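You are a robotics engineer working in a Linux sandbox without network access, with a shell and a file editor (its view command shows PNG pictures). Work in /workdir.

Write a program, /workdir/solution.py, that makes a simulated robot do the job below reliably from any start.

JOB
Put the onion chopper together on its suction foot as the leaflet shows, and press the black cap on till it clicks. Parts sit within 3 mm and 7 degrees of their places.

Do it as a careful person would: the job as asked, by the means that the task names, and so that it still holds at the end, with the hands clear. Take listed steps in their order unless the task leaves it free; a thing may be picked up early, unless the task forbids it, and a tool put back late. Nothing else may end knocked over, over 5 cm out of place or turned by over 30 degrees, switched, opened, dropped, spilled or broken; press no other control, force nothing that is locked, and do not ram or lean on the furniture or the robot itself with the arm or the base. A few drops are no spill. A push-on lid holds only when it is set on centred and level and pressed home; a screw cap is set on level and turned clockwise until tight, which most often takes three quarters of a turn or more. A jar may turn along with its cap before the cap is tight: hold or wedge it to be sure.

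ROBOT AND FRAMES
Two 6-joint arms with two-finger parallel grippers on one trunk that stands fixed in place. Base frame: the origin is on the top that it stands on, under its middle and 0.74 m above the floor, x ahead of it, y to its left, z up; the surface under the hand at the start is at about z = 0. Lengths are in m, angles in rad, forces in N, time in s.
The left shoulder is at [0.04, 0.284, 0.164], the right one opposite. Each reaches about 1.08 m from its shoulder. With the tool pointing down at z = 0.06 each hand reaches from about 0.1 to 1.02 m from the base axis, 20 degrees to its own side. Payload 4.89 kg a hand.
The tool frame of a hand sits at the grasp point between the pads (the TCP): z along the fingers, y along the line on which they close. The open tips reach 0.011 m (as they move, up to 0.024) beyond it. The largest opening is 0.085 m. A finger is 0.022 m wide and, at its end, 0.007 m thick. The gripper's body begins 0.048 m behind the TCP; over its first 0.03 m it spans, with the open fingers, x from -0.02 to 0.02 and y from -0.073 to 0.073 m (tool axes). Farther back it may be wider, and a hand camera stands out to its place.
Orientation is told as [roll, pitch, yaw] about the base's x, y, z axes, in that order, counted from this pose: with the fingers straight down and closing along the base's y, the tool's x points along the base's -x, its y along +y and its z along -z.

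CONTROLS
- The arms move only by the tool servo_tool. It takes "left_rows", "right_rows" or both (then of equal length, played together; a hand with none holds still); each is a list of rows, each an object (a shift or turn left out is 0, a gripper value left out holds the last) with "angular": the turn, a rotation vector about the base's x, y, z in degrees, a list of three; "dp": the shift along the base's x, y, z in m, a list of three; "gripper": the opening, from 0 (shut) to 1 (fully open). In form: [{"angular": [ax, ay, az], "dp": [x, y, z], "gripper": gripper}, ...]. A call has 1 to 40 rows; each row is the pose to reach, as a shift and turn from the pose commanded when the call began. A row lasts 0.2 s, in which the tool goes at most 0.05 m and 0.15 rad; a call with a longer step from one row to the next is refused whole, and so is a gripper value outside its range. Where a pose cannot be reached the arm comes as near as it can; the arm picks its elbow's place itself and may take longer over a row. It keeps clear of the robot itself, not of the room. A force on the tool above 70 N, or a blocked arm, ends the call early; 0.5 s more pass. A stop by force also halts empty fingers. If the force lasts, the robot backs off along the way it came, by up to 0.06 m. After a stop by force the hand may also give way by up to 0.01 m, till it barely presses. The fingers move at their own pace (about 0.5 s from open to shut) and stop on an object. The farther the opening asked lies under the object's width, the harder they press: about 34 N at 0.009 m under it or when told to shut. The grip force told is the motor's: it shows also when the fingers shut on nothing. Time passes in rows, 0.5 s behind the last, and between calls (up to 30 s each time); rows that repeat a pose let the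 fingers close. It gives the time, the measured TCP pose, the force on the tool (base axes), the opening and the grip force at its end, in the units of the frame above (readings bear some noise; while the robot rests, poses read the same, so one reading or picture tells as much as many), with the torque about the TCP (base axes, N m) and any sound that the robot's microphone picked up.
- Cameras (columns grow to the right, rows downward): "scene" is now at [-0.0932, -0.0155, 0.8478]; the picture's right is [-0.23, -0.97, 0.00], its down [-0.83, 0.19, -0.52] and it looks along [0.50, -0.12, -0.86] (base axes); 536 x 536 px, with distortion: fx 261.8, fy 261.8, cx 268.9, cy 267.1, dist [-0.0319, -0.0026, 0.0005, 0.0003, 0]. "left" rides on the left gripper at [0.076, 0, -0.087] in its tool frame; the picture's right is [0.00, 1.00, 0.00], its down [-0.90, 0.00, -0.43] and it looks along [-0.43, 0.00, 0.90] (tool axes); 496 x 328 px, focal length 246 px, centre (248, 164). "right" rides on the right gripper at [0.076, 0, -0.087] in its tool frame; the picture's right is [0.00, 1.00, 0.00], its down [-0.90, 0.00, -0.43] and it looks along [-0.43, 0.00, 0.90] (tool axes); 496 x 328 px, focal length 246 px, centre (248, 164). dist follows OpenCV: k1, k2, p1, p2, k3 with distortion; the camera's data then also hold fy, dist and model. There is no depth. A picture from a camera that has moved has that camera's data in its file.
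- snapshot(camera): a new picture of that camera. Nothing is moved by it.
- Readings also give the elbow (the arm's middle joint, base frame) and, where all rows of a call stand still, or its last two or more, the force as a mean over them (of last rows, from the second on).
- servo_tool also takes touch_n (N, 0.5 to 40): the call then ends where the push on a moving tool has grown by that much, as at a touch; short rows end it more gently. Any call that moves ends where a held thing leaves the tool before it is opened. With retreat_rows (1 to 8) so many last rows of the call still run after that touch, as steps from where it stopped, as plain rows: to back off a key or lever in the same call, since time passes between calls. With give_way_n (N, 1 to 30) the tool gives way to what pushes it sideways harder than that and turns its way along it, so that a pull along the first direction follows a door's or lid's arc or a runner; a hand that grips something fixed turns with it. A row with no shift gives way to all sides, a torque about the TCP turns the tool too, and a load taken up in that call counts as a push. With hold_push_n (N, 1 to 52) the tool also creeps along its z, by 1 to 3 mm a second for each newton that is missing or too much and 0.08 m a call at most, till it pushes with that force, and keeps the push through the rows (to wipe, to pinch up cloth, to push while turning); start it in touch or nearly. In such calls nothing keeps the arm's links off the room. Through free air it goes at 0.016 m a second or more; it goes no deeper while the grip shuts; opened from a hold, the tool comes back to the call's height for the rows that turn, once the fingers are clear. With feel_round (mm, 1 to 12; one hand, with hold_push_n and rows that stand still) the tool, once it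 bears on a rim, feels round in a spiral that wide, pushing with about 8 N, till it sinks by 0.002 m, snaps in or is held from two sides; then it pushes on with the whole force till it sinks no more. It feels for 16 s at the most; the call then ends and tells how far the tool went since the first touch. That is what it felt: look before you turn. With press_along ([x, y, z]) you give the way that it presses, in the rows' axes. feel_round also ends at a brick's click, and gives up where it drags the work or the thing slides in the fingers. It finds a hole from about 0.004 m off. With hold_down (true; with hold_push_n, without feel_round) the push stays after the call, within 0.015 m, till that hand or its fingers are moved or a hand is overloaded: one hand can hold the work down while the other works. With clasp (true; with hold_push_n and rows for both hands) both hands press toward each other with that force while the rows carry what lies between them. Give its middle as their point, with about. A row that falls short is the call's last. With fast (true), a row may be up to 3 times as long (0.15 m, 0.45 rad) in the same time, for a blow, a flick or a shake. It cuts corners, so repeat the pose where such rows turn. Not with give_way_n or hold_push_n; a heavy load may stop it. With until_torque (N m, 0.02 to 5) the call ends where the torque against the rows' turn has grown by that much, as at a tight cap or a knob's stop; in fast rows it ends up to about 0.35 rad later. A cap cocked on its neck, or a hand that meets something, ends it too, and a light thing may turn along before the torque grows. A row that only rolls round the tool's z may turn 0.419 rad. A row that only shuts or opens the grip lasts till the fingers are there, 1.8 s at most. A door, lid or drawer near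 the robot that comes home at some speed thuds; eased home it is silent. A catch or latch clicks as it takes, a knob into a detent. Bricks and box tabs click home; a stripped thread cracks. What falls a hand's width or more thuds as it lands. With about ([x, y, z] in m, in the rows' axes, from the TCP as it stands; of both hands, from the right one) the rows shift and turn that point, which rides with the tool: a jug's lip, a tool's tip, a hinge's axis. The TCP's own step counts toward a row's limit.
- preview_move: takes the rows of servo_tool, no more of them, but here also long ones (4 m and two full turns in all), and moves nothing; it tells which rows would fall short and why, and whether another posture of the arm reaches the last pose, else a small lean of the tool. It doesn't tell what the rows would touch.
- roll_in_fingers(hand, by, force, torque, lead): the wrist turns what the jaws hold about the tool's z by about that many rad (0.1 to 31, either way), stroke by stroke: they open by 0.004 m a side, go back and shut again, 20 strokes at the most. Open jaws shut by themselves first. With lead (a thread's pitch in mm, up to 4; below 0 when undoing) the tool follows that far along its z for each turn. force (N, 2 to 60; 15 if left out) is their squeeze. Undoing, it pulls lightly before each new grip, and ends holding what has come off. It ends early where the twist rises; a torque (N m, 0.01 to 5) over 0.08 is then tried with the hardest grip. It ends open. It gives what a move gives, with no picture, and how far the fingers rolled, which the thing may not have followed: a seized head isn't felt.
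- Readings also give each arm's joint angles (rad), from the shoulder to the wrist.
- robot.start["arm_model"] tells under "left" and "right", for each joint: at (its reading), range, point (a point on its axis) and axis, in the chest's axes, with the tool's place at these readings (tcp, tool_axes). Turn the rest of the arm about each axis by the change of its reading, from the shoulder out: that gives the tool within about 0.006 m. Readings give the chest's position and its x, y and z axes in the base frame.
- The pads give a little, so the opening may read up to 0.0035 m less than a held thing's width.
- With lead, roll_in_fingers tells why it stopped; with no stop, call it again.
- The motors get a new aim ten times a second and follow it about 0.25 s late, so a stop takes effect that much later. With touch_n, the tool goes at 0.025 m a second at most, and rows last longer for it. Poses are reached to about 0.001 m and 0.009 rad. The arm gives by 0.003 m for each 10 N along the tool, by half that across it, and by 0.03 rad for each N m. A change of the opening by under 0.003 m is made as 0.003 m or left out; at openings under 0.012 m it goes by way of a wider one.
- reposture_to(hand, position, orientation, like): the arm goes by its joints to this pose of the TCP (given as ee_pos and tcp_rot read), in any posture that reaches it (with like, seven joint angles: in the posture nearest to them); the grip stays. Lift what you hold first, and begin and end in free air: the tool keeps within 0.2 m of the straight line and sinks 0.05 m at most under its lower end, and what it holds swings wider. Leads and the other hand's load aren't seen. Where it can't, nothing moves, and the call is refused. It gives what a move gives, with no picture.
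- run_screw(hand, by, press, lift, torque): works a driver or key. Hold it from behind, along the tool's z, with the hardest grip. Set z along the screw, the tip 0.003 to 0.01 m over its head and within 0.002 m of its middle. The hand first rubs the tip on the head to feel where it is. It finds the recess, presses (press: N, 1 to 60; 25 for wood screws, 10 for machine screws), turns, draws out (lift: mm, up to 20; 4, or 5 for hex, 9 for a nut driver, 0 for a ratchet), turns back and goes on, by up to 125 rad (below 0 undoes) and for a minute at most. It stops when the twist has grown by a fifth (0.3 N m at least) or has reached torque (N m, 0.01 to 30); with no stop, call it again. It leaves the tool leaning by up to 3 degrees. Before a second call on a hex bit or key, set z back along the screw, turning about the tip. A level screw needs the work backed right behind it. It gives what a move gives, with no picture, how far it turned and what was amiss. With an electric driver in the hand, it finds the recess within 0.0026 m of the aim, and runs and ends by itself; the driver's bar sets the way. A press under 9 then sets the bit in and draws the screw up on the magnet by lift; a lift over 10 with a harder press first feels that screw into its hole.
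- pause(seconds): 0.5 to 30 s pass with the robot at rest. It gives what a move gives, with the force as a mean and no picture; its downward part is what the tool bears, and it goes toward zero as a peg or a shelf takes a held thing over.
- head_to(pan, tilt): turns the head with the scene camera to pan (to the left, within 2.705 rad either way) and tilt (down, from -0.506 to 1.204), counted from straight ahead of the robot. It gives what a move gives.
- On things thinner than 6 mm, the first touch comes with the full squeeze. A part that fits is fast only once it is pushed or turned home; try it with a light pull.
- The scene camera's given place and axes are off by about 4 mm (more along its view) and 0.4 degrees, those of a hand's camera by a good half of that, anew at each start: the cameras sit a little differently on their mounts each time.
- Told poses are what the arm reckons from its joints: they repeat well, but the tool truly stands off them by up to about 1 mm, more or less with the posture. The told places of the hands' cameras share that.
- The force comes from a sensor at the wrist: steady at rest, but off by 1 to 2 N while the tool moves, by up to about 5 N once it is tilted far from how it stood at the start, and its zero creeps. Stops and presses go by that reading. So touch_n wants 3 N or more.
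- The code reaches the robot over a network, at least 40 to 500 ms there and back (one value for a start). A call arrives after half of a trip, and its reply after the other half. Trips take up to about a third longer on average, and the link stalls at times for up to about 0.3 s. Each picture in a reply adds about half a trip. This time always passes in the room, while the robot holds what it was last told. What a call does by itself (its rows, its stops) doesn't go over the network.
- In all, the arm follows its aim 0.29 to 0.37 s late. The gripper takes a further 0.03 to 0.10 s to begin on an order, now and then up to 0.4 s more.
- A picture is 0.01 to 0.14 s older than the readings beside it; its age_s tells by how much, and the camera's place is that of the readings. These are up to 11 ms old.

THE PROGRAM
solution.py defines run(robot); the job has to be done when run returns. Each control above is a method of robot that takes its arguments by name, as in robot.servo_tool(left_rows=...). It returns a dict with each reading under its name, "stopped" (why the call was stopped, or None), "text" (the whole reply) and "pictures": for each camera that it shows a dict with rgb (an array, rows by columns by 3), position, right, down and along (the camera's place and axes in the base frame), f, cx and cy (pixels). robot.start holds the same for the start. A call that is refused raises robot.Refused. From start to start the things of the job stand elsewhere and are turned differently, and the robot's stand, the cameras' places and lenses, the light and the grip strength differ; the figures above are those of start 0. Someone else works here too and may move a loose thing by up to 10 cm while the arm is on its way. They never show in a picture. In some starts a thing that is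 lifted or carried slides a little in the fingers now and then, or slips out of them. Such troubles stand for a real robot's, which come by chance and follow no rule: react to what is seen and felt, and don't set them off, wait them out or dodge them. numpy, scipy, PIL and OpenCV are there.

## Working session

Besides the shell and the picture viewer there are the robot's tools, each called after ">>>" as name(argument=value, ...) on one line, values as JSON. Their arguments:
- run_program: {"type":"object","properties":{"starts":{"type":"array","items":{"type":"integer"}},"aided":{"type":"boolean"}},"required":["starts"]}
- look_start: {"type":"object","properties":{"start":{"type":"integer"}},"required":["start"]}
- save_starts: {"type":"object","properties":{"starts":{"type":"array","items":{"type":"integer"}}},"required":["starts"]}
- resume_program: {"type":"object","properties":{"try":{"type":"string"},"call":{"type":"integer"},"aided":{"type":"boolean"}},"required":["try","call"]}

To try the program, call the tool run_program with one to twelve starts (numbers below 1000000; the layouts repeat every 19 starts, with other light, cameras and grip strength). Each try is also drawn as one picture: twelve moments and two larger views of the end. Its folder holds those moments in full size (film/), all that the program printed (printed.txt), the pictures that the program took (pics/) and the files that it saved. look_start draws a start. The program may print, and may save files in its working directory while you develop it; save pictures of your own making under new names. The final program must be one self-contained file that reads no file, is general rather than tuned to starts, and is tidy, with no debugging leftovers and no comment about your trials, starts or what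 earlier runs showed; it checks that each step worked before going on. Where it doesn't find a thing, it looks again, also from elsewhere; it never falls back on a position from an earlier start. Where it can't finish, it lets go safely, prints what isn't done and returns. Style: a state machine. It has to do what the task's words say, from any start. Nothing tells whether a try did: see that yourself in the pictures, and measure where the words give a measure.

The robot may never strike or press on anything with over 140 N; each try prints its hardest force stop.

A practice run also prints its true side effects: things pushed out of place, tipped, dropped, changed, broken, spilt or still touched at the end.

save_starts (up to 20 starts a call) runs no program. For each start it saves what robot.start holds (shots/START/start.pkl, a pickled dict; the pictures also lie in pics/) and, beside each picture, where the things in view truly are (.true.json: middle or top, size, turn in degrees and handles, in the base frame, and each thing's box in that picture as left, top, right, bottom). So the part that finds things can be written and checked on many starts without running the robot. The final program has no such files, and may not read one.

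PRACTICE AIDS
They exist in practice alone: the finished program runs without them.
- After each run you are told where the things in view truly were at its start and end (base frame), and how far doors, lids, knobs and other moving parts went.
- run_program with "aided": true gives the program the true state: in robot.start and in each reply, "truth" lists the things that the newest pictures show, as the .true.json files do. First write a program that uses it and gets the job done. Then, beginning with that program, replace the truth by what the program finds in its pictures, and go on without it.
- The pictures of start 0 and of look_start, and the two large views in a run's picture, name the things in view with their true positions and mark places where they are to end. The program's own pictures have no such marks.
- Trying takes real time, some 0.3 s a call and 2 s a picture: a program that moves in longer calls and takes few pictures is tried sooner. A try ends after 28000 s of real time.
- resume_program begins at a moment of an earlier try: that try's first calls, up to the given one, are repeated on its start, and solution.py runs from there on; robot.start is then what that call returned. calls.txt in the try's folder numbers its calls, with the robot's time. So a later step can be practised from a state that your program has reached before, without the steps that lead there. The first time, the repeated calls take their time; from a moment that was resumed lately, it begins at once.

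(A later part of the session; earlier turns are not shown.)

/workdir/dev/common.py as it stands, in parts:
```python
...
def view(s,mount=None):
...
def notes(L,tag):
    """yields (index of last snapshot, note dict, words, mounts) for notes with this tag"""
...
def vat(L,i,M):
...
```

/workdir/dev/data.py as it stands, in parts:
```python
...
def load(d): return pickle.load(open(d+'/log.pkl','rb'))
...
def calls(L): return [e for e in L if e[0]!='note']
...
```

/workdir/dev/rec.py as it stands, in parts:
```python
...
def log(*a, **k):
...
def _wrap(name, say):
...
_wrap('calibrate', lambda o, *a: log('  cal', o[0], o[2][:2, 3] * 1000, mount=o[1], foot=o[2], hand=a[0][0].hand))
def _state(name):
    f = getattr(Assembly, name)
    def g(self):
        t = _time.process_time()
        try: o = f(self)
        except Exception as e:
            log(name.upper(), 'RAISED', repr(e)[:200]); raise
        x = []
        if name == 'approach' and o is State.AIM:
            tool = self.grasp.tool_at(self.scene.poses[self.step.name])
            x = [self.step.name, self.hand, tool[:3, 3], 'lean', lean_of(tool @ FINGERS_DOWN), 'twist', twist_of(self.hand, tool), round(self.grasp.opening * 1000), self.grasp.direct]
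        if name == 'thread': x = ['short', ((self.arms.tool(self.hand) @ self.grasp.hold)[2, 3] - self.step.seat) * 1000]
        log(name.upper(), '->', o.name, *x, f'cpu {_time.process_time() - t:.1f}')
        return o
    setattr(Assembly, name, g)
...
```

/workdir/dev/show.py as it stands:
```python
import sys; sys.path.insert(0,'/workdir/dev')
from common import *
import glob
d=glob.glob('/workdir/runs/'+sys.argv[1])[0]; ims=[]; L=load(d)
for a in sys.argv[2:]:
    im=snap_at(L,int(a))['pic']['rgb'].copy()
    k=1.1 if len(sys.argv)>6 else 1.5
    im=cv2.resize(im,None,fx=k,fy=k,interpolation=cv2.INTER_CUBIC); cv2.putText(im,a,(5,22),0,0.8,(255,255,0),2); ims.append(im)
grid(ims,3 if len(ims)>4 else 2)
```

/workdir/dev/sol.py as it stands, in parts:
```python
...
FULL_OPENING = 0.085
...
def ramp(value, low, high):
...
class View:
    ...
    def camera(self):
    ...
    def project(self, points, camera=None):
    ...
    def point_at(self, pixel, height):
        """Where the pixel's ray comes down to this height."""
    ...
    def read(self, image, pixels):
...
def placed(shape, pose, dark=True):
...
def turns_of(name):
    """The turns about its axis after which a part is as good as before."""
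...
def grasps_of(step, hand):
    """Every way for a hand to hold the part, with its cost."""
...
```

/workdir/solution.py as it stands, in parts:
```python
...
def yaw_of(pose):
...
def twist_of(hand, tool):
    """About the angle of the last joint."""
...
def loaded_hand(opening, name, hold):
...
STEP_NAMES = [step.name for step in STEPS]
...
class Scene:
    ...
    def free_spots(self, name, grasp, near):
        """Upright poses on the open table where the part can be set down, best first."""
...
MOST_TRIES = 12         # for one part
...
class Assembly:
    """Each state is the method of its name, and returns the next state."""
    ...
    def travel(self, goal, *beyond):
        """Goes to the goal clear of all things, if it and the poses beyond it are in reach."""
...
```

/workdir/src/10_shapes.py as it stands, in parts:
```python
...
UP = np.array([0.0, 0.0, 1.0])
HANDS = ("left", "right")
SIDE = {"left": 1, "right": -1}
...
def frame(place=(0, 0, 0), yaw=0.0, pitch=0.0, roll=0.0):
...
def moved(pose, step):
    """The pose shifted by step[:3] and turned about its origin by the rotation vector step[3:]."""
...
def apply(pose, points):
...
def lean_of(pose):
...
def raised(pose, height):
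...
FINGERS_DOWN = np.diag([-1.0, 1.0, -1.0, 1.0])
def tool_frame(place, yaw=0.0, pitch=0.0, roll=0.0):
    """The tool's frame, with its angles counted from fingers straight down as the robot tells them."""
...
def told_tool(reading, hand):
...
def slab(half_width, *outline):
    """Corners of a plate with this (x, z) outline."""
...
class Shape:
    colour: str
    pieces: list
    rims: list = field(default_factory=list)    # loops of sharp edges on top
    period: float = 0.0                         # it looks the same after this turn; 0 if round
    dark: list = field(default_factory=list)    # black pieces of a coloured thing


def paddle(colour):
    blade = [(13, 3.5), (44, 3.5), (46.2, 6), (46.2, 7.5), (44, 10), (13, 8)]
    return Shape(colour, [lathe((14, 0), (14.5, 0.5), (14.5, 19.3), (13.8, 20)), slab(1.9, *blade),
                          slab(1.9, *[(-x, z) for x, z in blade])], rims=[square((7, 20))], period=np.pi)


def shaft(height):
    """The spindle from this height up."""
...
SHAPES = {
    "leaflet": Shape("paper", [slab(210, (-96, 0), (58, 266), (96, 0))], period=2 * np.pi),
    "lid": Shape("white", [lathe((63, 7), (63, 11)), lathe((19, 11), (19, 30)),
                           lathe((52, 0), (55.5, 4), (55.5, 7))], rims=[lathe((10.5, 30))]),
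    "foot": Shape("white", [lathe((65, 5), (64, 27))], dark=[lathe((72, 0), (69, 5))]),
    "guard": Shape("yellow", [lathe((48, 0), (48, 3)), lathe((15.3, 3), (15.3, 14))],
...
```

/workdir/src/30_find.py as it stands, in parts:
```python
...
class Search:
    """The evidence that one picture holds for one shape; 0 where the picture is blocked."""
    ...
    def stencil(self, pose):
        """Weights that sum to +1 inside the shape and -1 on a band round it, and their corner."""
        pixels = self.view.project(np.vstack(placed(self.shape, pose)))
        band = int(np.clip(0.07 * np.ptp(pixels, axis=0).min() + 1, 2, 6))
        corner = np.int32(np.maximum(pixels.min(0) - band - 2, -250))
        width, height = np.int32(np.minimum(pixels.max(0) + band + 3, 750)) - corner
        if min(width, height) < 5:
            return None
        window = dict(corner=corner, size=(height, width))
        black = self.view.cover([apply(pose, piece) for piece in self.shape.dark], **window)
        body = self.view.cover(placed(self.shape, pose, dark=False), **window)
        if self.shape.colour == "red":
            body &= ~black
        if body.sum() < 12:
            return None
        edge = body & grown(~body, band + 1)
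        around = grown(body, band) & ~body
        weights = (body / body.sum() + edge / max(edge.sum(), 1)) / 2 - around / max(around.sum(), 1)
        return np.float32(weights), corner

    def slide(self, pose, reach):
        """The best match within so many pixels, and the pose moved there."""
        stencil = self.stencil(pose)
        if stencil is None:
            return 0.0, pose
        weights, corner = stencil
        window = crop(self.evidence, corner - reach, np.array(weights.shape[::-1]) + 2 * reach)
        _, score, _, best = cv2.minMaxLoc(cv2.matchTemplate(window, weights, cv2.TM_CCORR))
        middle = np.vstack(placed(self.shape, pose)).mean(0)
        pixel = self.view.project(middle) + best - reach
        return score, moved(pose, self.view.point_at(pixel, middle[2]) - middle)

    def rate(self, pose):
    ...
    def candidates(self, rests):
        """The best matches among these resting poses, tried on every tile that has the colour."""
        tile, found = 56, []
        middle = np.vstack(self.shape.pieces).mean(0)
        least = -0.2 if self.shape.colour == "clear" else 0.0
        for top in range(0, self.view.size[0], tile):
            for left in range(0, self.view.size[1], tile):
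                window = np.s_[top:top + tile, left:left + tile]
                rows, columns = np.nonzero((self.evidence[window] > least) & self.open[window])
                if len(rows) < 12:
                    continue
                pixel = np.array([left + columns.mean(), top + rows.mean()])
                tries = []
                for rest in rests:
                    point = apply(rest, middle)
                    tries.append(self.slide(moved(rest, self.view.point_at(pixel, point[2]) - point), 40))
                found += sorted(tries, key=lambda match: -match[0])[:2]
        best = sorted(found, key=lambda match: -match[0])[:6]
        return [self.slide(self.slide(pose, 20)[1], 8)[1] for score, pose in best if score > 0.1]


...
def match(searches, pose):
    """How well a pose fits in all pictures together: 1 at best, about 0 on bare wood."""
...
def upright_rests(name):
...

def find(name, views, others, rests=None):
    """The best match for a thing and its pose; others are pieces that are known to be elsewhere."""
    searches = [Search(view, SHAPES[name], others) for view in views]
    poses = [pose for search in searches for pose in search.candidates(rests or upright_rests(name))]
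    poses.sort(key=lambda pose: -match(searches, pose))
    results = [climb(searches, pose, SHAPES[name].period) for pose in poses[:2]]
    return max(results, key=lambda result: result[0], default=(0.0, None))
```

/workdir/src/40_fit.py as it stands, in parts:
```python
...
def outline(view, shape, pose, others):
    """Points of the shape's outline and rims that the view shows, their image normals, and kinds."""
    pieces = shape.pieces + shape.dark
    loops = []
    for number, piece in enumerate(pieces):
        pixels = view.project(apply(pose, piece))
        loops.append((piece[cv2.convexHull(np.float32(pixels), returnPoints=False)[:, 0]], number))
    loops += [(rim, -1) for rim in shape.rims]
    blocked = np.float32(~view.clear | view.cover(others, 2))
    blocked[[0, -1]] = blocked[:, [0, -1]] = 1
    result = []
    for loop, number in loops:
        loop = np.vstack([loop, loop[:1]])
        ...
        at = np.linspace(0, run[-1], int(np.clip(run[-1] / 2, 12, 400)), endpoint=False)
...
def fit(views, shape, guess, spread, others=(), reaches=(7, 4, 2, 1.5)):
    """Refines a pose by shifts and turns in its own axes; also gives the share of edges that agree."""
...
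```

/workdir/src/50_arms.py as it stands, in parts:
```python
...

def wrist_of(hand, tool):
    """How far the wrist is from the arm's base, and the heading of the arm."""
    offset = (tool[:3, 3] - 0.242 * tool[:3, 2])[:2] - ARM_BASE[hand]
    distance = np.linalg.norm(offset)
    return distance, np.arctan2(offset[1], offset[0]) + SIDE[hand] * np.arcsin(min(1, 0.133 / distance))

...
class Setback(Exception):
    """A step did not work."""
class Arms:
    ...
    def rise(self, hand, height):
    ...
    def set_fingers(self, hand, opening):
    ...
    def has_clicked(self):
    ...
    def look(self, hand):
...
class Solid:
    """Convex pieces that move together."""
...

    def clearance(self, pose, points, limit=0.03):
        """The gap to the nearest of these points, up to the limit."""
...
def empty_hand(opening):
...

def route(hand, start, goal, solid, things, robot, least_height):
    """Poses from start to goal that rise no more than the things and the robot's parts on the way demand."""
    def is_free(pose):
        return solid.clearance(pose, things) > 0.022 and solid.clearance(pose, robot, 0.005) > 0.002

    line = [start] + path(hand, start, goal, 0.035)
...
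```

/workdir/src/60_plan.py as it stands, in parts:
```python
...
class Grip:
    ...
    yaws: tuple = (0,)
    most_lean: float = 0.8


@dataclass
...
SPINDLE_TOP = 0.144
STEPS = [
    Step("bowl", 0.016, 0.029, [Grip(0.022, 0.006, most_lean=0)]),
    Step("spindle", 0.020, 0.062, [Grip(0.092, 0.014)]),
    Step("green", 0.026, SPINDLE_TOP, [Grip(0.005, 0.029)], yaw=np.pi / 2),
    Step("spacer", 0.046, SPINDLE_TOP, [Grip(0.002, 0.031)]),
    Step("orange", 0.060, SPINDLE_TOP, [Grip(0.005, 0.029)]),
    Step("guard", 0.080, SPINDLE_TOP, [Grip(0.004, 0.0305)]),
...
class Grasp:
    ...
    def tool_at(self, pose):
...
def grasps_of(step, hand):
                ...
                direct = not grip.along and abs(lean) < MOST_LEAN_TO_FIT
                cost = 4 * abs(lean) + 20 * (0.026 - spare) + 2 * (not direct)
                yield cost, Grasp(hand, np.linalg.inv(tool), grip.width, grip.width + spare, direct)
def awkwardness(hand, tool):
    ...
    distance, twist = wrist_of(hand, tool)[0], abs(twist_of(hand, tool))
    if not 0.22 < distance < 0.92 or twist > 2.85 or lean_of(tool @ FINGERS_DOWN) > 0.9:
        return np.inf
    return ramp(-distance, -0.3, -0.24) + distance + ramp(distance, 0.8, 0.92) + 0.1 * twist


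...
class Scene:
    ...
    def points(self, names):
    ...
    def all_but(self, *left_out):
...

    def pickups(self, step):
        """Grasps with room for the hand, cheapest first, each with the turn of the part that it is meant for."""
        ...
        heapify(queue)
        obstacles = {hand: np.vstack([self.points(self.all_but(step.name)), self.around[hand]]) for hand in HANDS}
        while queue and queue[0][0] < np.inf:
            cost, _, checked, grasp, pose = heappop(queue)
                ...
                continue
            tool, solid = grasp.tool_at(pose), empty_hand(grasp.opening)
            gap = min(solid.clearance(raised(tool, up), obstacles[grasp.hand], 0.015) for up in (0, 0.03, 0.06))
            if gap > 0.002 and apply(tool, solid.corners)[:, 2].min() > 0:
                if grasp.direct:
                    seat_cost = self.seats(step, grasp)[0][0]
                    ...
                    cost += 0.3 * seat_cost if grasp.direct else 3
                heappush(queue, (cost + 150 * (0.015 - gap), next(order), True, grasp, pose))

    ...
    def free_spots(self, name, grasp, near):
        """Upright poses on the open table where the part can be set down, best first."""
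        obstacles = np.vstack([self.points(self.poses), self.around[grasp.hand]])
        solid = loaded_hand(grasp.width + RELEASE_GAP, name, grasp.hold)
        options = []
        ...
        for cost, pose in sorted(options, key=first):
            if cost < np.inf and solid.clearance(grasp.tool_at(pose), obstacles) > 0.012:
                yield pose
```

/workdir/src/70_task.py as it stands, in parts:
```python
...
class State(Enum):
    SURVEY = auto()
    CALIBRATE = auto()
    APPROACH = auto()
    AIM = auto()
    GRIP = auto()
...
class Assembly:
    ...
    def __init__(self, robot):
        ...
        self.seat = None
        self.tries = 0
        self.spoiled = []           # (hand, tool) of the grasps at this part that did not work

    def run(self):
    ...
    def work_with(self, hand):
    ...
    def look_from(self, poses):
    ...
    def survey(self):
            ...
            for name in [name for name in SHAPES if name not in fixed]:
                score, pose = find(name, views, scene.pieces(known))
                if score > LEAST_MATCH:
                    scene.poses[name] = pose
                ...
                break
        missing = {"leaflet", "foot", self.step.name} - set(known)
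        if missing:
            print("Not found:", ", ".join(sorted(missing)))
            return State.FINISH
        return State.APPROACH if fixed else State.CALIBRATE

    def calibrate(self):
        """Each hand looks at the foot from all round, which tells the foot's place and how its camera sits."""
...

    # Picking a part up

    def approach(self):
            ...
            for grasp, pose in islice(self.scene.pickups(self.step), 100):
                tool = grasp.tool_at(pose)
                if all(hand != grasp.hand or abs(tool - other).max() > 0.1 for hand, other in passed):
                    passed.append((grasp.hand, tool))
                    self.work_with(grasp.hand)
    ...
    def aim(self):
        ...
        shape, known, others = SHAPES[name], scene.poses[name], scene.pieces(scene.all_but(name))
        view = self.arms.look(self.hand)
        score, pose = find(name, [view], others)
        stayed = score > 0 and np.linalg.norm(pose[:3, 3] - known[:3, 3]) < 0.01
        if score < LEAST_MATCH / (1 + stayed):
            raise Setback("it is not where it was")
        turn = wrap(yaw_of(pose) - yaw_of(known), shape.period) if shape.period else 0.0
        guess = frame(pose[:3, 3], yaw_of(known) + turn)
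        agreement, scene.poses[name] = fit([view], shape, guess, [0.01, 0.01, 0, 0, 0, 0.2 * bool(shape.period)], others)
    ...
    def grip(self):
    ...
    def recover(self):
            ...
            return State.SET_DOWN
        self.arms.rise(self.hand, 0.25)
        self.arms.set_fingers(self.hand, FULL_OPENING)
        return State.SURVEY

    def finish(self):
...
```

```bash
cd /workdir; python3 - <<'E'
import re
def sub(f,a,b,n=1):
    s=open(f).read(); assert s.count(a)>=1,(f,a); open(f,'w').write(s.replace(a,b) if n==0 else s.replace(a,b,n))
f='src/10_shapes.py'
sub(f,'''    dark: list = field(default_factory=list)    # black pieces of a coloured thing
''','''    dark: list = field(default_factory=list)    # black pieces of a coloured thing

    @cached_property
    def corners(self):
        return np.vstack(self.pieces + self.dark)

    @cached_property
    def middle(self):
        return np.vstack(self.pieces).mean(0)
''')
f='src/30_find.py'
sub(f,'''        middle = np.vstack(placed(self.shape, pose)).mean(0)
        pixel = self.view.project(middle) + best - reach
        return score, moved(pose, self.view.point_at(pixel, middle[2]) - middle)
''','''        return score, self.put_at(pose, self.view.project(apply(pose, self.shape.middle)) + best - reach)

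    def put_at(self, pose, pixel, lift=0.0):
        """The pose raised by the lift, and shifted till its middle shows at the pixel."""
        middle = apply(pose, self.shape.middle)
        return moved(pose, self.view.point_at(pixel, middle[2] + lift) - middle)
''')
sub(f,'''        pixels = self.view.project(np.vstack(placed(self.shape, pose)))
''','''        pixels = self.view.project(apply(pose, self.shape.corners))
''')
sub(f,'''        middle = np.vstack(self.shape.pieces).mean(0)
        least''','''        least''')
sub(f,'''                tries = []
                for rest in rests:
                    point = apply(rest, middle)
                    tries.append(self.slide(moved(rest, self.view.point_at(pixel, point[2]) - point), 40))
''','''                tries = [self.slide(self.put_at(rest, pixel), 40) for rest in rests]
''')
sub(f,'''def find(name''','''def all_rests(name):
    """How a part can lie after a fall: upright, upside down or, if it is slim, on its side."""
    shape = SHAPES[name]

    def laid(roll):
        return frame(-apply(frame(roll=roll), shape.corners)[:, 2].min() * UP, roll=roll)

    rests = [rest @ laid(roll) for roll in (0, np.pi) for rest in upright_rests(name)]
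    if np.ptp(shape.corners[:, 1]) < 0.04:
        for sign in (1, -1) if shape.period > np.pi else (1,):
            side = min((laid(sign * np.radians(roll)) for roll in range(80, 101)),
                       key=lambda pose: apply(pose, shape.middle)[2])
            rests += [frame(yaw=yaw) @ side for yaw in np.arange(24) * np.pi / 12]
    return rests


def find(name''')
f='src/40_fit.py'
sub(f,'''    loops += [(rim, -1) for rim in shape.rims]
''','''    if apply(np.linalg.inv(pose), view.camera[:3, 3])[2] > shape.corners[:, 2].max():
        loops += [(rim, -1) for rim in shape.rims]
''')
sub(f,'''def calibrate(''','''def locate(name, views, others):
    """The edge agreement and the pose of a part that may lie anyhow, and on top of other things."""
    shape, rests = SHAPES[name], all_rests(name)
    searches = [Search(view, shape, others) for view in views]
    poses = [search.put_at(pose, search.view.project(apply(pose, shape.middle)), lift)
             for search in searches for pose in search.candidates(rests)[:3] for lift in np.arange(0, 0.15, 0.008)]
    if not poses:
        return 0.0, None
    middle = apply(max(poses, key=lambda pose: match(searches, pose)), shape.middle)
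    guesses = [moved(rest, middle - apply(rest, shape.middle)) for rest in rests]
    guesses.sort(key=lambda pose: -match(searches, pose))
    spread = [0.01] * 3 + [0.3, 0.3, 0.3 * bool(shape.period)]
    return max((fit(views, shape, guess, spread, others, (14, 7, 4, 2, 1.5)) for guess in guesses[:6]), key=first)


def calibrate(''')
f='src/50_arms.py'
sub(f,'''def route(hand''','''FOREARM_END = Solid([slab(125, *[(58 * np.cos(turn), 58 * np.sin(turn)) for turn in np.arange(8) * np.pi / 4])])


def wrist_is_clear(hand, tool, things):
    """Whether the joint at the forearm's end, which hangs low when the tool leans, clears table and things."""
    axes = frame(yaw=wrist_of(hand, tool)[1])
    link = np.cross(axes[:3, 1], tool[:3, 2])
    joint = tool[:3, 3] - WRIST_LENGTH * tool[:3, 2] + 0.1 * link / np.linalg.norm(link)
    housing = moved(axes, joint + SIDE[hand] * WRIST_OFFSET / 2 * axes[:3, 1])
    return joint[2] > 0.07 and FOREARM_END.clearance(housing, things) > 0.01


def route(hand''')
sub(f,'''        return solid.clearance(pose, things) > 0.022 and solid.clearance(pose, robot, 0.005) > 0.002
''','''        return (solid.lowest(pose) > 0.02 and solid.clearance(pose, things) > 0.022
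                and solid.clearance(pose, robot, 0.005) > 0.002 and wrist_is_clear(hand, pose, things))
''')
sub(f,'''    def clearance(self, pose''','''    def lowest(self, pose):
        return apply(pose, self.corners)[:, 2].min()

    def clearance(self, pose''')
sub(f,'''def wrist_of(hand, tool):''','''WRIST_LENGTH = 0.242    # from the wrist's middle to the TCP
WRIST_OFFSET = 0.133    # of the wrist from the plane of the arm


def wrist_of(hand, tool):''')
sub(f,'- 0.242 * tool','- WRIST_LENGTH * tool'); sub(f,'min(1, 0.133 / distance)','min(1, WRIST_OFFSET / distance)')
f='src/60_plan.py'
sub(f,'''    most_lean: float = 0.8
''','''    most_lean: float = 0.8
    cost: float = 0.0
''')
sub(f,'''STEPS = [
''','''PADDLE_GRIPS = [Grip(0.005, 0.029), Grip(0.012, 0.029, yaws=np.arange(1, 4) * np.pi / 4, cost=5)]
STEPS = [
''')
sub(f,'[Grip(0.005, 0.029)], yaw','PADDLE_GRIPS, yaw'); sub(f,'[Grip(0.005, 0.029)]),','PADDLE_GRIPS),')
sub(f,'''                cost = 4 * abs(lean) + 20''','''                cost = grip.cost + 2 * abs(lean) + 20''')
sub(f,'''    if not 0.22 < distance < 0.92 or twist > 2.85 or lean_of(tool @ FINGERS_DOWN) > 0.9:
        return np.inf
    return ramp(-distance, -0.3, -0.24) + distance + ramp(distance, 0.8, 0.92) + 0.1 * twist
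''','''    lean, roll = lean_of(tool @ FINGERS_DOWN), abs(tool[2, 1])
    if not 0.22 < distance < 0.92 or twist > 2.85 or lean > 1.05 or roll > 0.45:
        return np.inf
    return ramp(-distance, -0.3, -0.24) + distance + ramp(distance, 0.8, 0.92) + 0.1 * twist + 2 * lean + 4 * roll
''')
sub(f,'''        obstacles = {hand: np.vstack([self.points(self.all_but(step.name)), self.around[hand]]) for hand in HANDS}
''','''        things = self.points(self.all_but(step.name))
        obstacles = {hand: np.vstack([things, self.around[hand]]) for hand in HANDS}
''')
sub(f,'''            tool, solid = grasp.tool_at(pose), empty_hand(grasp.opening)
            gap = min(solid.clearance(raised(tool, up), obstacles[grasp.hand], 0.015) for up in (0, 0.03, 0.06))
            if gap > 0.002 and apply(tool, solid.corners)[:, 2].min() > 0:
''','''            lift = max(0.0, 0.001 - empty_hand(grasp.width).lowest(grasp.tool_at(pose)))    # off the table
            tool, solid = raised(grasp.tool_at(pose), lift), empty_hand(grasp.opening)
            gap = min(solid.clearance(raised(tool, up), obstacles[grasp.hand], 0.015) for up in (0, 0.03, 0.06))
            if gap > 0.002 and lift < 0.008 and wrist_is_clear(grasp.hand, tool, things):
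                grasp = replace(grasp, hold=np.linalg.inv(tool) @ pose)
''')
sub(f,'''cost + 150 * (0.015 - gap), next''','''cost + 150 * (0.015 - gap + lift), next''')
sub(f,'''        obstacles = np.vstack([self.points(self.poses), self.around[grasp.hand]])
''','''        things = self.points(self.poses)
        obstacles = np.vstack([things, self.around[grasp.hand]])
''')
sub(f,'''            if cost < np.inf and solid.clearance(grasp.tool_at(pose), obstacles) > 0.012:
''','''            tool = grasp.tool_at(pose)
            if cost < np.inf and solid.clearance(tool, obstacles) > 0.012 and wrist_is_clear(grasp.hand, tool, things):
''')
sub(f,'[Grip(0.092, 0.014)]','[Grip(0.092, 0.014), Grip(0.07, 0.014, cost=1)]')
f='src/70_task.py'
sub(f,'''    CALIBRATE = auto()
''','''    CALIBRATE = auto()
    INSPECT = auto()
''')
sub(f,'''        self.tries = 0
        self.spoiled''','''        self.tries = 0
        self.lost_at = None         # where the hand was at the last setback
        self.spoiled''')
sub(f,'''                score, pose = find(name, views, scene.pieces(known))
''','''                fallen = fixed and name == self.step.name
                score, pose = find(name, views, scene.pieces(known), all_rests(name) if fallen else None)
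''')
sub(f,'''        missing = {"leaflet", "foot", self.step.name} - set(known)
        if missing:
            print("Not found:", ", ".join(sorted(missing)))
            return State.FINISH
        return State.APPROACH if fixed else State.CALIBRATE
''','''        missing = {"leaflet", "foot"} - set(known)
        if missing:
            raise Setback("not found: " + ", ".join(sorted(missing)))
        return State.INSPECT if fixed else State.CALIBRATE
''')
sub(f,'''    # Picking a part up
''','''    def look_round(self, place):
        """Pictures of a place from close by and from several sides."""
        things, views = self.scene.points(self.scene.poses), []
        top = things[np.linalg.norm(things[:, :2] - place, axis=1) < 0.1, 2].max(initial=0.06)
        over = tool_frame((*place, top + 0.06))
        for hand in sorted(HANDS, key=lambda hand: abs(wrist_of(hand, over)[0] - 0.45)):
            if len(views) < 3:
                self.work_with(hand)
                heading = wrist_of(hand, over)[1] + 0.3 * np.sin(self.tries)
                views += self.look_from([moved(over, (0, 0, 0, 0, 0, heading + turn)) for turn in (-2.3, -0.8, 0.8, 2.3)])
        return views

    def inspect(self):
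        """Looks closely at the part after a setback: it may have tipped, or come to lie on something."""
        step, scene = self.step, self.scene
        places = [pose[:2, 3] for pose in (scene.poses.get(step.name), self.lost_at) if pose is not None]
        for place in places:
            agreement, pose = locate(step.name, self.look_round(place), scene.lookalikes(step.name))
            if agreement > 0.45:
                scene.poses[step.name] = pose
                seated = np.linalg.norm(pose[:3, 3] - scene.poses["foot"][:3, 3] - step.seat * UP) < 0.005
                if seated and (step.name != "cap" or self.arms.has_clicked()):
                    self.seat = scene.poses.pop(step.name)
                    return State.CHECK
                break
        if step.name not in scene.poses:
            raise Setback("it is not found")
        return State.APPROACH

    # Picking a part up
''')
sub(f,'''        view = self.arms.look(self.hand)
        score, pose = find(name, [view], others)
''','''        view = self.arms.look(self.hand)
        if lean_of(known) > 0.001 or known[2, 3] > 0.001:
            if fit([view], shape, known, [0.001] * 3 + [0.01] * 3, scene.lookalikes(name), (2, 1.5))[0] < 0.35:
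                raise Setback("it does not lie as it did")
            return State.GRIP
        score, pose = find(name, [view], others)
''')
sub(f,'''        self.arms.rise(self.hand, 0.25)
        self.arms.set_fingers(self.hand, FULL_OPENING)
        return State.SURVEY
''','''        self.lost_at = self.arms.tool(self.hand)
        self.arms.rise(self.hand, 0.25)
        self.arms.set_fingers(self.hand, FULL_OPENING)
        return State.SURVEY
''')
sub('src/60_plan.py','''    def pickups(self''','''    def lookalikes(self, name):
        """The pieces of other things that could be taken for this part by their colour."""
        colour = SHAPES[name].colour
        if colour == "clear":
            return self.pieces(self.all_but(name))
        pieces = self.pieces([other for other in self.all_but(name) if SHAPES[other].colour in (colour, "paper")])
        if colour == "black":
            pieces += [apply(pose, piece) for other, pose in self.poses.items() for piece in SHAPES[other].dark]
        return pieces

    def pickups(self''')
E
cd dev; python3 - <<'E'
from common import *
L=load('/workdir/runs/020_start69')
am=L[0][2]['arm_model']
print(am['left'].keys()); 
for j in am['left']['joints']: print(j)
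print(L[0][2]['left_ee_pos'])
E
```

```text
dict_keys(['at', 'range', 'point', 'axis', 'slides', 'tcp', 'tool_axes'])Traceback (most recent call last):
  File "<stdin>", line 5, in <module>
KeyError: 'joints'
```

```bash
cd /workdir/dev; python3 - <<'E'
from common import *
np.set_printoptions(precision=3,suppress=True)
for run in ('020_start69','020_start74'):
  L=load('/workdir/runs/'+run)
  am=L[0][2]['arm_model']
  seen=0
  for n,k,o in calls(L):
    if n!='servo_tool': continue
    for hand in HANDS:
        tool=told_tool(o,hand)
        if lean_of(tool@FINGERS_DOWN)>0.47 and tool[2,3]<0.05 and seen<2:
            seen+=1
            a=am[hand]; q=np.array(o[hand+'_joint angles'])-a['at']; T=np.eye(4); P=[]
            for p,ax,d in zip(np.array(a['point']),np.array(a['axis']),q):
                P.append(apply(T,p)+o['chest position'])
                R=moved(np.eye(4),(0,0,0,*(ax*d))); R[:3,3]=p-R[:3,:3]@p; T=T@R
            print(hand,'tcp',tool[:3,3],apply(T,np.array(a['tcp']))+o['chest position']); print(np.array(P))
            axes = frame(yaw=wrist_of(hand, tool)[1]); link = np.cross(axes[:3, 1], tool[:3, 2])
            joint = tool[:3, 3] - WRIST_LENGTH * tool[:3, 2] + 0.1 * link / np.linalg.norm(link)
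            print('joint',joint, joint + SIDE[hand] * WRIST_OFFSET * axes[:3, 1]); seen+=1
E
```

```text
left tcp [0.105 0.263 0.03 ] [0.105 0.263 0.03 ]
[[ 0.06   0.42   0.164]
 [-0.077  0.403  0.164]
 [-0.077  0.403  0.164]
 [ 0.049  0.454  0.587]
 [ 0.07   0.282  0.236]
 [-0.056  0.266  0.236]
 [ 0.017  0.211  0.129]]
joint [-0.056  0.267  0.236] [0.076 0.282 0.236]
right tcp [ 0.206 -0.496  0.031] [ 0.206 -0.495  0.03 ]
[[ 0.06  -0.42   0.164]
 [ 0.172 -0.339  0.164]
 [ 0.172 -0.339  0.164]
 [ 0.001 -0.328  0.575]
 [ 0.157 -0.541  0.285]
 [ 0.26  -0.466  0.285]
 [ 0.269 -0.521  0.155]]
joint [ 0.26  -0.467  0.285] [ 0.152 -0.546  0.285]
```

```bash
cd /workdir; cat > dev/x4.py <<'E'


# ---- contrived landings ----
_rng = np.random.default_rng(); _left = dict.fromkeys(STEP_NAMES, 1); MOST_TRIES = 5
_carry = Assembly.carry
def _carry2(self):
    name, scene = self.step.name, self.scene
    if not _left[name]: return _carry(self)
    _left[name] -= 1; self.tries = 0
    here = self.arms.tool(self.hand) @ self.grasp.hold
    for _ in range(30):
        a = _rng.uniform(0, 6.28); u = np.array([np.cos(a), np.sin(a), 0])
        if name in ('bowl', 'guard', 'lid') or _rng.random() < 0.15:
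            loose = [n for n in scene.poses if n not in self.fixed and n != 'spindle'] + ['foot'] * (6 if name == 'bowl' else 0)
            if not loose: return _carry(self)
            on = _rng.choice(loose); top = scene.points([on])[:, 2].max()
            pose = frame(scene.poses[on][:3, 3] + u * _rng.uniform(0.015, 0.1 if on == 'foot' else 0.045) + (top + 0.015) * UP, yaw_of(here))
        else:
            spot = next(islice(scene.free_spots(name, self.grasp, here[:3, 3] + u * 0.15), 0, None))
            tilt = _rng.choice([-1, 1]) * (0.6 if name == 'spindle' else 0.9)
            pose = frame(spot[:3, 3] + 0.05 * UP, _rng.uniform(0, 6.28))
            pose = pose @ (frame(roll=tilt) if name in ('green', 'orange', 'crank') else frame(pitch=tilt))
        tool = self.grasp.tool_at(pose)
        if abs(twist_of(self.hand, tool)) < 2.6 and loaded_hand(self.grasp.width + 0.02, name, self.grasp.hold).clearance(tool, scene.points(scene.poses)) > 0.006 and self.travel(tool): break
    else: return _carry(self)
    self.arms.set_fingers(self.hand, self.grasp.width + (0.05 if name in ('spindle', 'crank') else 0.02))
    log('DROP', name); raise Setback('test drop')
Assembly.carry = _carry2
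_finish, _check = Assembly.finish, Assembly.check
def _finish2(self):
    if len(self.todo) < 2: return _finish(self)
    if self.arms.held_width: _finish(self)
    log('SKIP', self.step.name)
    if self.step.name in ('bowl', 'spindle'): return _finish(self)
    self.todo.pop(0); self.tries = 0; _left['skipped'] = 1; return State.APPROACH
def _check2(self):
    try: return _check(self)
    except Setback:
        if 'skipped' not in _left: raise
        self.scene.poses[self.step.name] = self.seat; self.todo.pop(0); self.tries = 0
        return State.APPROACH if self.todo else State.END
Assembly.finish, Assembly.check = _finish2, _check2
print = lambda *a: log('PRINT', *a)
E
python3 - <<'E'
s=open('/workdir/dev/rec.py').read()
s=s.replace("def _state(name):","""def _say_locate(o, name, views, others):
    t = _truth.get(name, {}); h = np.ptp(SHAPES[name].corners, axis=0) / 2 + SHAPES[name].corners.min(0)
    log('  locate', name, len(views), o[0], *(() if o[1] is None else (apply(o[1], h) * 1000, np.degrees(lean_of(o[1])))), 'true', np.array(t.get('centre', [0])) * 1000, t.get('tilt'), others=others, truth=t, count=len(views), pose=o[1])
_wrap('locate', _say_locate)
def _state(name):""")
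open('/workdir/dev/rec.py','w').write(s)
E
cat src/*.py dev/rec.py dev/x4.py > solution.py; python3 -m py_compile solution.py
```

```text
(no output)
```

>>> run_program(starts=[60,61,62,65], aided=true)

```text
start 60: the program ran to its end; ended at 508 s after 211 calls; force stops 0; side effects: none; picture: runs/021_start60/film.png
truly, at the start (base frame, m): crank chopper bowl middle [0.459, 0.011, 0.04], turned -145.0 degrees; square spindle middle [0.38, -0.323, 0.062], turned 9.0 degrees; green paddle middle [0.268, -0.047, 0.01], turned -180.0 degrees; spacer ring middle [0.514, 0.189, 0.007], turned 127.0 degrees; orange paddle middle [0.367, 0.184, 0.01], turned -143.0 degrees; splash guard middle [0.422, -0.58, 0.007], turned 47.0 degrees; crank chopper lid middle [0.225, -0.242, 0.015], turned -142.0 degrees; spindle cap middle [0.269, -0.409, 0.008], turned 76.0 degrees; leaflet middle [0.691, -0.023, 0.133], turned -89.0 degrees
truly, at the end (base frame, m): crank chopper bowl middle [0.27, -0.483, 0.04], turned -137.0 degrees; square spindle middle [0.38, -0.323, 0.062], turned 9.0 degrees; green paddle middle [0.268, -0.047, 0.01], turned -180.0 degrees; spacer ring middle [0.514, 0.189, 0.007], turned 127.0 degrees; orange paddle middle [0.367, 0.184, 0.01], turned -143.0 degrees; splash guard middle [0.422, -0.58, 0.007], turned 47.0 degrees; crank chopper lid middle [0.225, -0.242, 0.015], turned -142.0 degrees; crank middle [0.168, -0.49, 0.022], turned 43.0 degrees; spindle cap middle [0.269, -0.405, 0.008], turned 77.0 degrees

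start 61: the program ran to its end; ended at 586 s after 252 calls; force stops 0; side effects: none; picture: runs/021_start61/film.png
truly, at the start (base frame, m): crank chopper bowl middle [0.507, 0.222, 0.04], turned -96.0 degrees; square spindle middle [0.499, 0.336, 0.062], turned -65.0 degrees; green paddle middle [0.196, 0.139, 0.01], turned -50.0 degrees; spacer ring middle [0.285, 0.054, 0.007], turned -23.0 degrees; orange paddle middle [0.318, 0.284, 0.01], turned 133.0 degrees; splash guard middle [0.419, -0.389, 0.007], turned -172.0 degrees; crank chopper lid middle [0.372, -0.2, 0.015], turned 92.0 degrees; crank middle [0.163, -0.24, 0.022], turned 37.0 degrees; spindle cap middle [0.202, -0.062, 0.008], turned 23.0 degrees; leaflet middle [0.623, -0.175, 0.133], turned -87.0 degrees
truly, at the end (base frame, m): crank chopper bowl middle [0.326, -0.142, 0.061], turned -95.0 degrees; square spindle middle [0.499, 0.336, 0.062], turned -65.0 degrees; green paddle middle [0.196, 0.139, 0.01], turned -50.0 degrees; spacer ring middle [0.285, 0.054, 0.007], turned -23.0 degrees; orange paddle middle [0.318, 0.284, 0.01], turned 133.0 degrees; splash guard middle [0.419, -0.389, 0.007], turned -172.0 degrees; crank chopper lid middle [0.373, -0.2, 0.015], turned 92.0 degrees; crank middle [0.163, -0.24, 0.022], turned 37.0 degrees; spindle cap middle [0.202, -0.062, 0.008], turned 23.0 degrees

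start 62: the program ran to its end; ended at 486 s after 227 calls; force stops 0; side effects: none; picture: runs/021_start62/film.png
truly, at the start (base frame, m): crank chopper bowl middle [0.412, 0.104, 0.04], turned -14.0 degrees; square spindle middle [0.302, 0.175, 0.062], turned 97.0 degrees; green paddle middle [0.157, 0.008, 0.01], turned 170.0 degrees; spacer ring middle [0.193, 0.137, 0.007], turned 82.0 degrees; orange paddle middle [0.483, 0.305, 0.01], turned -122.0 degrees; splash guard middle [0.48, -0.407, 0.007], turned 150.0 degrees; crank chopper lid middle [0.406, -0.226, 0.015], turned 51.0 degrees; crank middle [0.247, -0.367, 0.022], turned 61.0 degrees; spindle cap middle [0.247, -0.14, 0.008], turned 64.0 degrees; leaflet middle [0.677, -0.019, 0.133], turned -85.0 degrees
truly, at the end (base frame, m): crank chopper bowl middle [0.33, -0.144, 0.056], turned -32.0 degrees; square spindle middle [0.302, 0.175, 0.062], turned 97.0 degrees; green paddle middle [0.157, 0.008, 0.01], turned 170.0 degrees; spacer ring middle [0.193, 0.137, 0.007], turned 82.0 degrees; orange paddle middle [0.483, 0.305, 0.01], turned -122.0 degrees; splash guard middle [0.48, -0.407, 0.007], turned 150.0 degrees; crank chopper lid middle [0.407, -0.228, 0.015], turned 51.0 degrees; crank middle [0.247, -0.367, 0.022], turned 61.0 degrees; spindle cap middle [0.247, -0.14, 0.008], turned 64.0 degrees

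start 65: the program ran to its end; ended at 740 s after 328 calls; force stops 0; side effects: none; picture: runs/021_start65/film.png
truly, at the start (base frame, m): crank chopper bowl middle [0.217, 0.0, 0.04], turned 80.0 degrees; square spindle middle [0.474, -0.057, 0.062], turned -178.0 degrees; green paddle middle [0.26, 0.18, 0.01], turned -84.0 degrees; spacer ring middle [0.463, 0.059, 0.007], turned -166.0 degrees; orange paddle middle [0.373, 0.249, 0.01], turned -72.0 degrees; splash guard middle [0.33, -0.393, 0.007], turned 28.0 degrees; crank chopper lid middle [0.424, -0.204, 0.015], turned -72.0 degrees; crank middle [0.197, -0.331, 0.022], turned 15.0 degrees; spindle cap middle [0.298, -0.2, 0.008], turned 160.0 degrees; leaflet middle [0.626, -0.092, 0.133], turned -87.0 degrees
truly, at the end (base frame, m): crank chopper bowl middle [0.371, -0.051, 0.056], turned 143.0 degrees; square spindle middle [0.607, 0.197, 0.013], turned -112.0 degrees; green paddle middle [0.26, 0.18, 0.01], turned -84.0 degrees; spacer ring middle [0.47, 0.063, 0.007], turned -166.0 degrees; orange paddle middle [0.373, 0.249, 0.01], turned -72.0 degrees; splash guard middle [0.33, -0.393, 0.007], turned 28.0 degrees; crank chopper lid middle [0.424, -0.204, 0.015], turned -72.0 degrees; crank middle [0.197, -0.331, 0.022], turned 15.0 degrees; spindle cap middle [0.298, -0.2, 0.008], turned 160.0 degrees
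```

```bash
cd /workdir; for d in runs/021_*; do echo == $d; grep -E 'DROP|SKIP|PRINT|locate|STOPPED|APPROACH ->|INSPECT|find bowl' $d/log.txt | cut -c1-170 | head -32; done
```

```text
== runs/021_start60
 24   find bowl 6 0.40 [461.2 8.7 0.0] 0.00
 64 APPROACH -> AIM bowl right [0.461 0.009 0.047] lean 0.00 twist 0.20 32 True cpu 3.5
 65   find bowl 1 0.27 [458.1 9.4 -0.0] 0.00
 72 DROP bowl
 72 PRINT CARRY (bowl): test drop
 96   find bowl 6 0.33 [266.3 -455.8 0.0] 0.00
117   find bowl 12 0.27 [269.0 -465.8 80.0] 180.00
117 SURVEY -> INSPECT cpu 14.2
130   locate bowl 4 0.77 [270.4 -484.0 38.1] 0.51 true [270.0 -483.0 40.0] 0
130 INSPECT -> APPROACH cpu 4.3
130 PRINT APPROACH (bowl): there is no way to grip it
154   find bowl 6 0.39 [268.9 -484.3 0.0] 0.00
154 SURVEY -> INSPECT cpu 5.7
169   locate bowl 4 0.81 [270.4 -483.8 38.1] 0.62 true [270.0 -483.0 40.0] 0
169 INSPECT -> APPROACH cpu 5.6
169 PRINT APPROACH (bowl): there is no way to grip it
193   find bowl 6 0.39 [268.9 -484.9 0.0] 0.00
193 SURVEY -> INSPECT cpu 5.8
208   locate bowl 4 0.76 [270.4 -483.8 38.0] 0.44 true [270.0 -483.0 40.0] 0
208 INSPECT -> APPROACH cpu 5.4
208 APPROACH -> FINISH cpu 0.0
208 SKIP bowl
211 PRINT Not done: fitting the bowl, spindle, green, spacer, orange, guard, lid, crank, cap.
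== runs/021_start61
 26   find bowl 6 0.39 [506.7 220.5 -0.0] 0.00
 62 APPROACH -> AIM bowl left [0.507 0.220 0.047] lean 0.00 twist 0.14 32 True cpu 0.6
 63   find bowl 1 0.44 [506.4 221.4 0.0] 0.00
 66 PRINT GRIP (bowl): the fingers did not get down to it
 90   find bowl 6 0.45 [558.5 168.7 0.0] 0.00
 90 SURVEY -> INSPECT cpu 6.5
106   locate bowl 4 0.68 [559.2 168.0 38.3] 0.41 true [559.0 169.0 40.0] 0
106 INSPECT -> APPROACH cpu 6.1
108 APPROACH -> AIM bowl left [0.559 0.168 0.045] lean 0.01 twist -0.17 32 True cpu 0.7
116 DROP bowl
116 PRINT CARRY (bowl): test drop
140   find bowl 6 0.25 [314.1 -149.6 0.0] 0.00
140 SURVEY -> INSPECT cpu 5.5
152   locate bowl 4 0.46 [323.9 -141.2 68.3] 167.83 true [326.0 -142.0 61.0] 11
152 INSPECT -> APPROACH cpu 4.1
152 PRINT APPROACH (bowl): there is no way to grip it
176   find bowl 6 0.25 [315.0 -149.6 0.0] 0.00
176 SURVEY -> INSPECT cpu 6.3
192   locate bowl 4 0.40 [322.9 -142.3 67.3] 167.94 true [326.0 -142.0 61.0] 11
205   locate bowl 4 0.37 [322.8 -142.2 67.2] 168.81 true [326.0 -142.0 61.0] 11
205 INSPECT -> APPROACH cpu 10.5
207 APPROACH -> AIM bowl right [0.315 -0.150 0.047] lean 0.00 twist -0.06 32 True cpu 1.2
208   find bowl 1 0.17 [325.4 -140.6 0.0] 0.00
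208 PRINT AIM (bowl): it is not where it was
232   find bowl 6 0.25 [314.0 -149.4 0.0] 0.00
232 SURVEY -> INSPECT cpu 6.0
248   locate bowl 4 0.73 [324.1 -141.3 58.2] 11.01 true [326.0 -142.0 61.0] 11
248 INSPECT -> APPROACH cpu 5.4
248 APPROACH -> FINISH cpu 0.0
248 SKIP bowl
252 PRINT Not done: fitting the bowl, spindle, green, spacer, orange, guard, lid, crank, cap.
== runs/021_start62
 25   find bowl 6 0.49 [412.3 104.2 0.0] 0.00
 61 APPROACH -> AIM bowl left [0.412 0.104 0.047] lean 0.00 twist 0.05 32 True cpu 0.5
 62   find bowl 1 0.37 [412.1 105.1 0.0] 0.00
 69 DROP bowl
 69 PRINT CARRY (bowl): test drop
 93   find bowl 6 0.28 [334.5 -153.5 0.0] 0.00
 93 SURVEY -> INSPECT cpu 6.4
105   locate bowl 4 0.28 [329.2 -151.7 45.9] 173.47 true [340.0 -144.0 57.0] 23
118   locate bowl 4 0.32 [329.0 -157.2 35.1] 177.24 true [340.0 -144.0 57.0] 23
118 INSPECT -> APPROACH cpu 8.7
120 APPROACH -> AIM bowl right [0.335 -0.153 0.047] lean 0.00 twist 0.37 32 True cpu 0.5
121   find bowl 1 0.29 [332.9 -154.2 -0.0] 0.00
124 PRINT GRIP (bowl): the fingers did not get down to it
148   find bowl 6 0.29 [333.2 -153.6 0.0] 0.00
148 SURVEY -> INSPECT cpu 5.5
164   locate bowl 4 0.29 [325.4 -149.7 42.9] 171.45 true [338.0 -144.0 57.0] 23
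177   locate bowl 4 0.26 [329.9 -143.9 48.2] 8.60 true [338.0 -144.0 57.0] 23
177 INSPECT -> APPROACH cpu 11.2
179 APPROACH -> AIM bowl right [0.333 -0.154 0.047] lean 0.00 twist -0.02 32 True cpu 0.6
180   find bowl 1 0.31 [331.4 -154.4 -0.0] 0.00
183 PRINT GRIP (bowl): the fingers did not get down to it
207   find bowl 6 0.29 [323.8 -152.6 0.0] 0.00
207 SURVEY -> INSPECT cpu 5.5
223   locate bowl 4 0.62 [328.5 -145.2 52.5] 20.01 true [330.0 -144.0 56.0] 21
223 INSPECT -> APPROACH cpu 6.1
223 APPROACH -> FINISH cpu 0.0
223 SKIP bowl
227 PRINT Not done: fitting the bowl, spindle, green, spacer, orange, guard, lid, crank, cap.
== runs/021_start65
 25   find bowl 6 0.31 [214.6 -2.5 0.0] 0.00
 65 APPROACH -> AIM bowl right [0.215 -0.002 0.047] lean 0.00 twist -0.13 32 True cpu 3.5
 66   find bowl 1 0.41 [215.3 -1.3 -0.0] 0.00
 73 DROP bowl
 73 PRINT CARRY (bowl): test drop
 97   find bowl 6 0.40 [452.1 26.4 0.0] 0.00
 97 SURVEY -> INSPECT cpu 5.8
109   locate bowl 4 0.42 [456.1 31.0 57.1] 173.22 true [455.0 30.0 50.0] 12
121   locate bowl 4 0.50 [453.6 29.8 58.7] 172.03 true [455.0 30.0 50.0] 12
121 INSPECT -> APPROACH cpu 6.2
121 PRINT APPROACH (bowl): there is no way to grip it
145   find bowl 6 0.40 [452.5 26.7 0.0] 0.00
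145 SURVEY -> INSPECT cpu 5.9
161   locate bowl 4 0.44 [453.1 30.2 57.5] 174.66 true [455.0 30.0 50.0] 12
173   locate bowl 4 0.82 [455.3 30.7 49.0] 12.70 true [455.0 30.0 50.0] 12
173 INSPECT -> APPROACH cpu 8.8
175 APPROACH -> AIM bowl left [0.455 0.029 0.056] lean 0.22 twist -1.33 32 True cpu 0.9
200 APPROACH -> AIM spindle right [0.471 -0.058 0.117] lean 0.00 twist -0.33 40 True cpu 2.4
208 DROP spindle
208 PRINT CARRY (spindle): test drop
232 SURVEY -> INSPECT cpu 5.9
244   locate spindle 4 0.95 [606.3 196.6 11.0] 94.23 true [607.0 197.0 13.0] 94
244 INSPECT -> APPROACH cpu 4.3
244 PRINT APPROACH (spindle): there is no way to grip it
268 SURVEY -> INSPECT cpu 5.9
284   locate spindle 4 0.97 [606.3 196.7 11.1] 94.13 true [607.0 197.0 13.0] 94
284 INSPECT -> APPROACH cpu 6.8
284 PRINT APPROACH (spindle): there is no way to grip it
308 SURVEY -> INSPECT cpu 6.3
324   locate spindle 4 0.96 [606.2 196.3 10.1] 94.06 true [607.0 197.0 13.0] 94
324 INSPECT -> APPROACH cpu 6.4
324 APPROACH -> FINISH cpu 0.0
```

```bash
cd /workdir/dev; cat > t11.py <<'E'
from common import *
np.set_printoptions(precision=3,suppress=True)
L=load('/workdir/runs/021_start65')
for i,k,w,M in notes(L,'locate'):
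    if w[2]=='spindle': pose=k['pose']; break
print(pose)
st=STEPS[1]
for hand in HANDS:
    for c,g in grasps_of(st,hand):
        if g.opening<0.035 or c>2*0.8+2.1: continue
        for t in turns_of('spindle'):
            tool=g.tool_at(pose@t)
            if lean_of(tool@FINGERS_DOWN)<1.1 and abs(tool[2,1])<0.5:
                print(hand,round(c,2),tool[:3,3],'lean %.2f roll %.2f dist %.2f twist %.2f low %.4f'%(lean_of(tool@FINGERS_DOWN),tool[2,1],wrist_of(hand,tool)[0],twist_of(hand,tool),empty_hand(g.width).lowest(tool)),wrist_is_clear(hand,tool,np.zeros((0,3))))
print(L[0][2]['arm_model']['left']['range'])
import glob,re,collections
D=collections.defaultdict(list)
for d in glob.glob('/workdir/runs/020_*'):
    Ls=open(d+'/log.txt').read().split('\n')
    for a,b,c in zip(Ls,Ls[1:],Ls[2:]):
        w=a.split()
        if w[1]=='fit' and ('CHECK' in b or 'CHECK' in c and 'bestfit' in b): D[w[2]].append([float(x) for x in re.search(r'\[(.*?)\]',a).group(1).split()][2])
for k,v in D.items(): print(k,np.mean(v).round(2),np.std(v).round(2))
E
python3 t11.py; grep -A12 'locate spindle' /workdir/runs/021_start65/log.txt | head -8
```

```text
[[ 0.513 -0.131  0.848  0.554]
 [ 0.779 -0.343 -0.525  0.229]
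 [ 0.36   0.93  -0.074  0.016]
 [ 0.     0.     0.     1.   ]]
left 3.3 [0.653 0.163 0.016] lean 1.04 roll -0.36 dist 0.84 twist -2.87 low -0.0308 True
left 3.3 [0.653 0.163 0.016] lean 1.04 roll 0.36 dist 0.84 twist 0.27 low -0.0108 True
left 3.6 [0.652 0.164 0.018] lean 0.91 roll -0.36 dist 0.82 twist -2.98 low -0.0118 True
left 3.6 [0.652 0.164 0.018] lean 0.91 roll 0.36 dist 0.82 twist 0.16 low -0.0109 True
right 3.3 [0.653 0.163 0.016] lean 1.04 roll -0.36 dist 0.85 twist 2.70 low -0.0308 True
right 3.3 [0.653 0.163 0.016] lean 1.04 roll 0.36 dist 0.85 twist -0.45 low -0.0108 True
right 3.6 [0.652 0.164 0.018] lean 0.91 roll -0.36 dist 0.83 twist 2.56 low -0.0118 True
right 3.6 [0.652 0.164 0.018] lean 0.91 roll 0.36 dist 0.83 twist -0.58 low -0.0109 True
[[-2.96706, 2.96706], [-1.65806, 1.95477], [0.0, 0.0], [0.03491, 2.86234], [-1.15192, 4.76475], [-2.96706, 2.96706], [-3.05433, 3.05433]]
bowl -1.27 0.27
spindle -1.98 0.64
green -1.92 0.81
spacer -1.12 0.32
orange -1.96 0.73
guard -1.34 0.31
lid -1.12 0.34
crank -1.41 1.37
cap -1.57 0.6
244   locate spindle 4 0.95 [606.3 196.6 11.0] 94.23 true [607.0 197.0 13.0] 94
244 INSPECT -> APPROACH cpu 4.3
244 APPROACH RAISED Setback('there is no way to grip it')
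244 PRINT APPROACH (spindle): there is no way to grip it
246 RECOVER -> SURVEY cpu 0.0
268   find lid 6 0.85 [423.0 -204.9 0.0] 0.00
268   find guard 6 0.79 [330.2 -394.2 0.0] 0.00
268   find green 6 0.61 [258.5 180.4 -0.0] 0.00
```

```bash
cd /workdir/dev; cat > t12.py <<'E'
from common import *
import glob,collections
np.set_printoptions(precision=2,suppress=True)
R=[];F=[]
for d in sorted(glob.glob('/workdir/runs/020_*')+glob.glob('/workdir/runs/018_*')):
    L=load(d); C=calls(L)
    for i,k,w,M in notes(L,'cal'):
        m=k['mount']; R.append(np.r_[m[:3,3]*1000,np.degrees(cv2.Rodrigues(m[:3,:3])[0].ravel())])
        idx=[j for j in range(i+1) if C[j][0]=='snapshot'][-5:]
        V=[vat(L,j,M) for j in idx]; V=[v for v in V if v.hand==k['hand']]
        a,p=fit(V,SHAPES['foot'],k['foot'],[0.003]*3+[0,0,0],reaches=(2,1.5)); F.append((a,p[2,3]*1000))
R=np.array(R); print(R.mean(0),R.std(0)); print(np.mean(F,0),np.std(F,0))
E
python3 t12.py
```

```text
[ 0.46  0.22 -4.58  0.01  0.   -0.  ] [1.41 2.17 9.05 0.1  0.07 0.03]
[ 0.81 -0.41] [0.17 0.81]
```

```bash
cd /workdir/dev; cat > t12.py <<'E'
from common import *
import glob,collections
np.set_printoptions(precision=2,suppress=True)
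R=[];F=[]
for d in sorted(glob.glob('/workdir/runs/020_*')):
    L=load(d); C=calls(L)
    for i,k,w,M in notes(L,'cal'):
        m=k['mount']; R.append(np.r_[m[:3,3]*1000,np.degrees(cv2.Rodrigues(m[:3,:3])[0].ravel())])
R=np.array(R); print(np.median(R,0),R.mean(0),R.std(0))
E
python3 t12.py; grep -n "foot" /workdir/dev/opt.py | head; python3 show.py 021_start62 96 98 100 102 2>&1 | tail -1; sed -n 1,60p /workdir/runs/021_start62/calls.txt | tail -5; grep -n snapshot /workdir/runs/021_start62/calls.txt | sed -n 20,34p
```

```text
[ 0.24 -1.09  0.03  0.    0.01 -0.01] [ 0.2  -1.07  0.23  0.01 -0.   -0.  ] [1.12 1.32 3.12 0.08 0.09 0.04]
AssertionError: servo_tool
56 123.4 s snapshot
57 123.7 s preview_move
58 126.4 s servo_tool
59 126.4 s snapshot
60 127.2 s preview_move
81:81 164.4 s snapshot
87:87 184.5 s snapshot
90:90 188.2 s snapshot
93:93 191.1 s snapshot
96:96 200.0 s snapshot
99:99 204.8 s snapshot
102:102 209.8 s snapshot
105:105 214.6 s snapshot
109:109 227.9 s snapshot
112:112 232.7 s snapshot
115:115 237.7 s snapshot
118:118 242.5 s snapshot
121:121 251.2 s snapshot
130:130 267.8 s snapshot
133:133 271.4 s snapshot
```

```bash
cd /workdir/dev; python3 show.py 021_start62 96 99 102 105
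```

```text
(no output)
```

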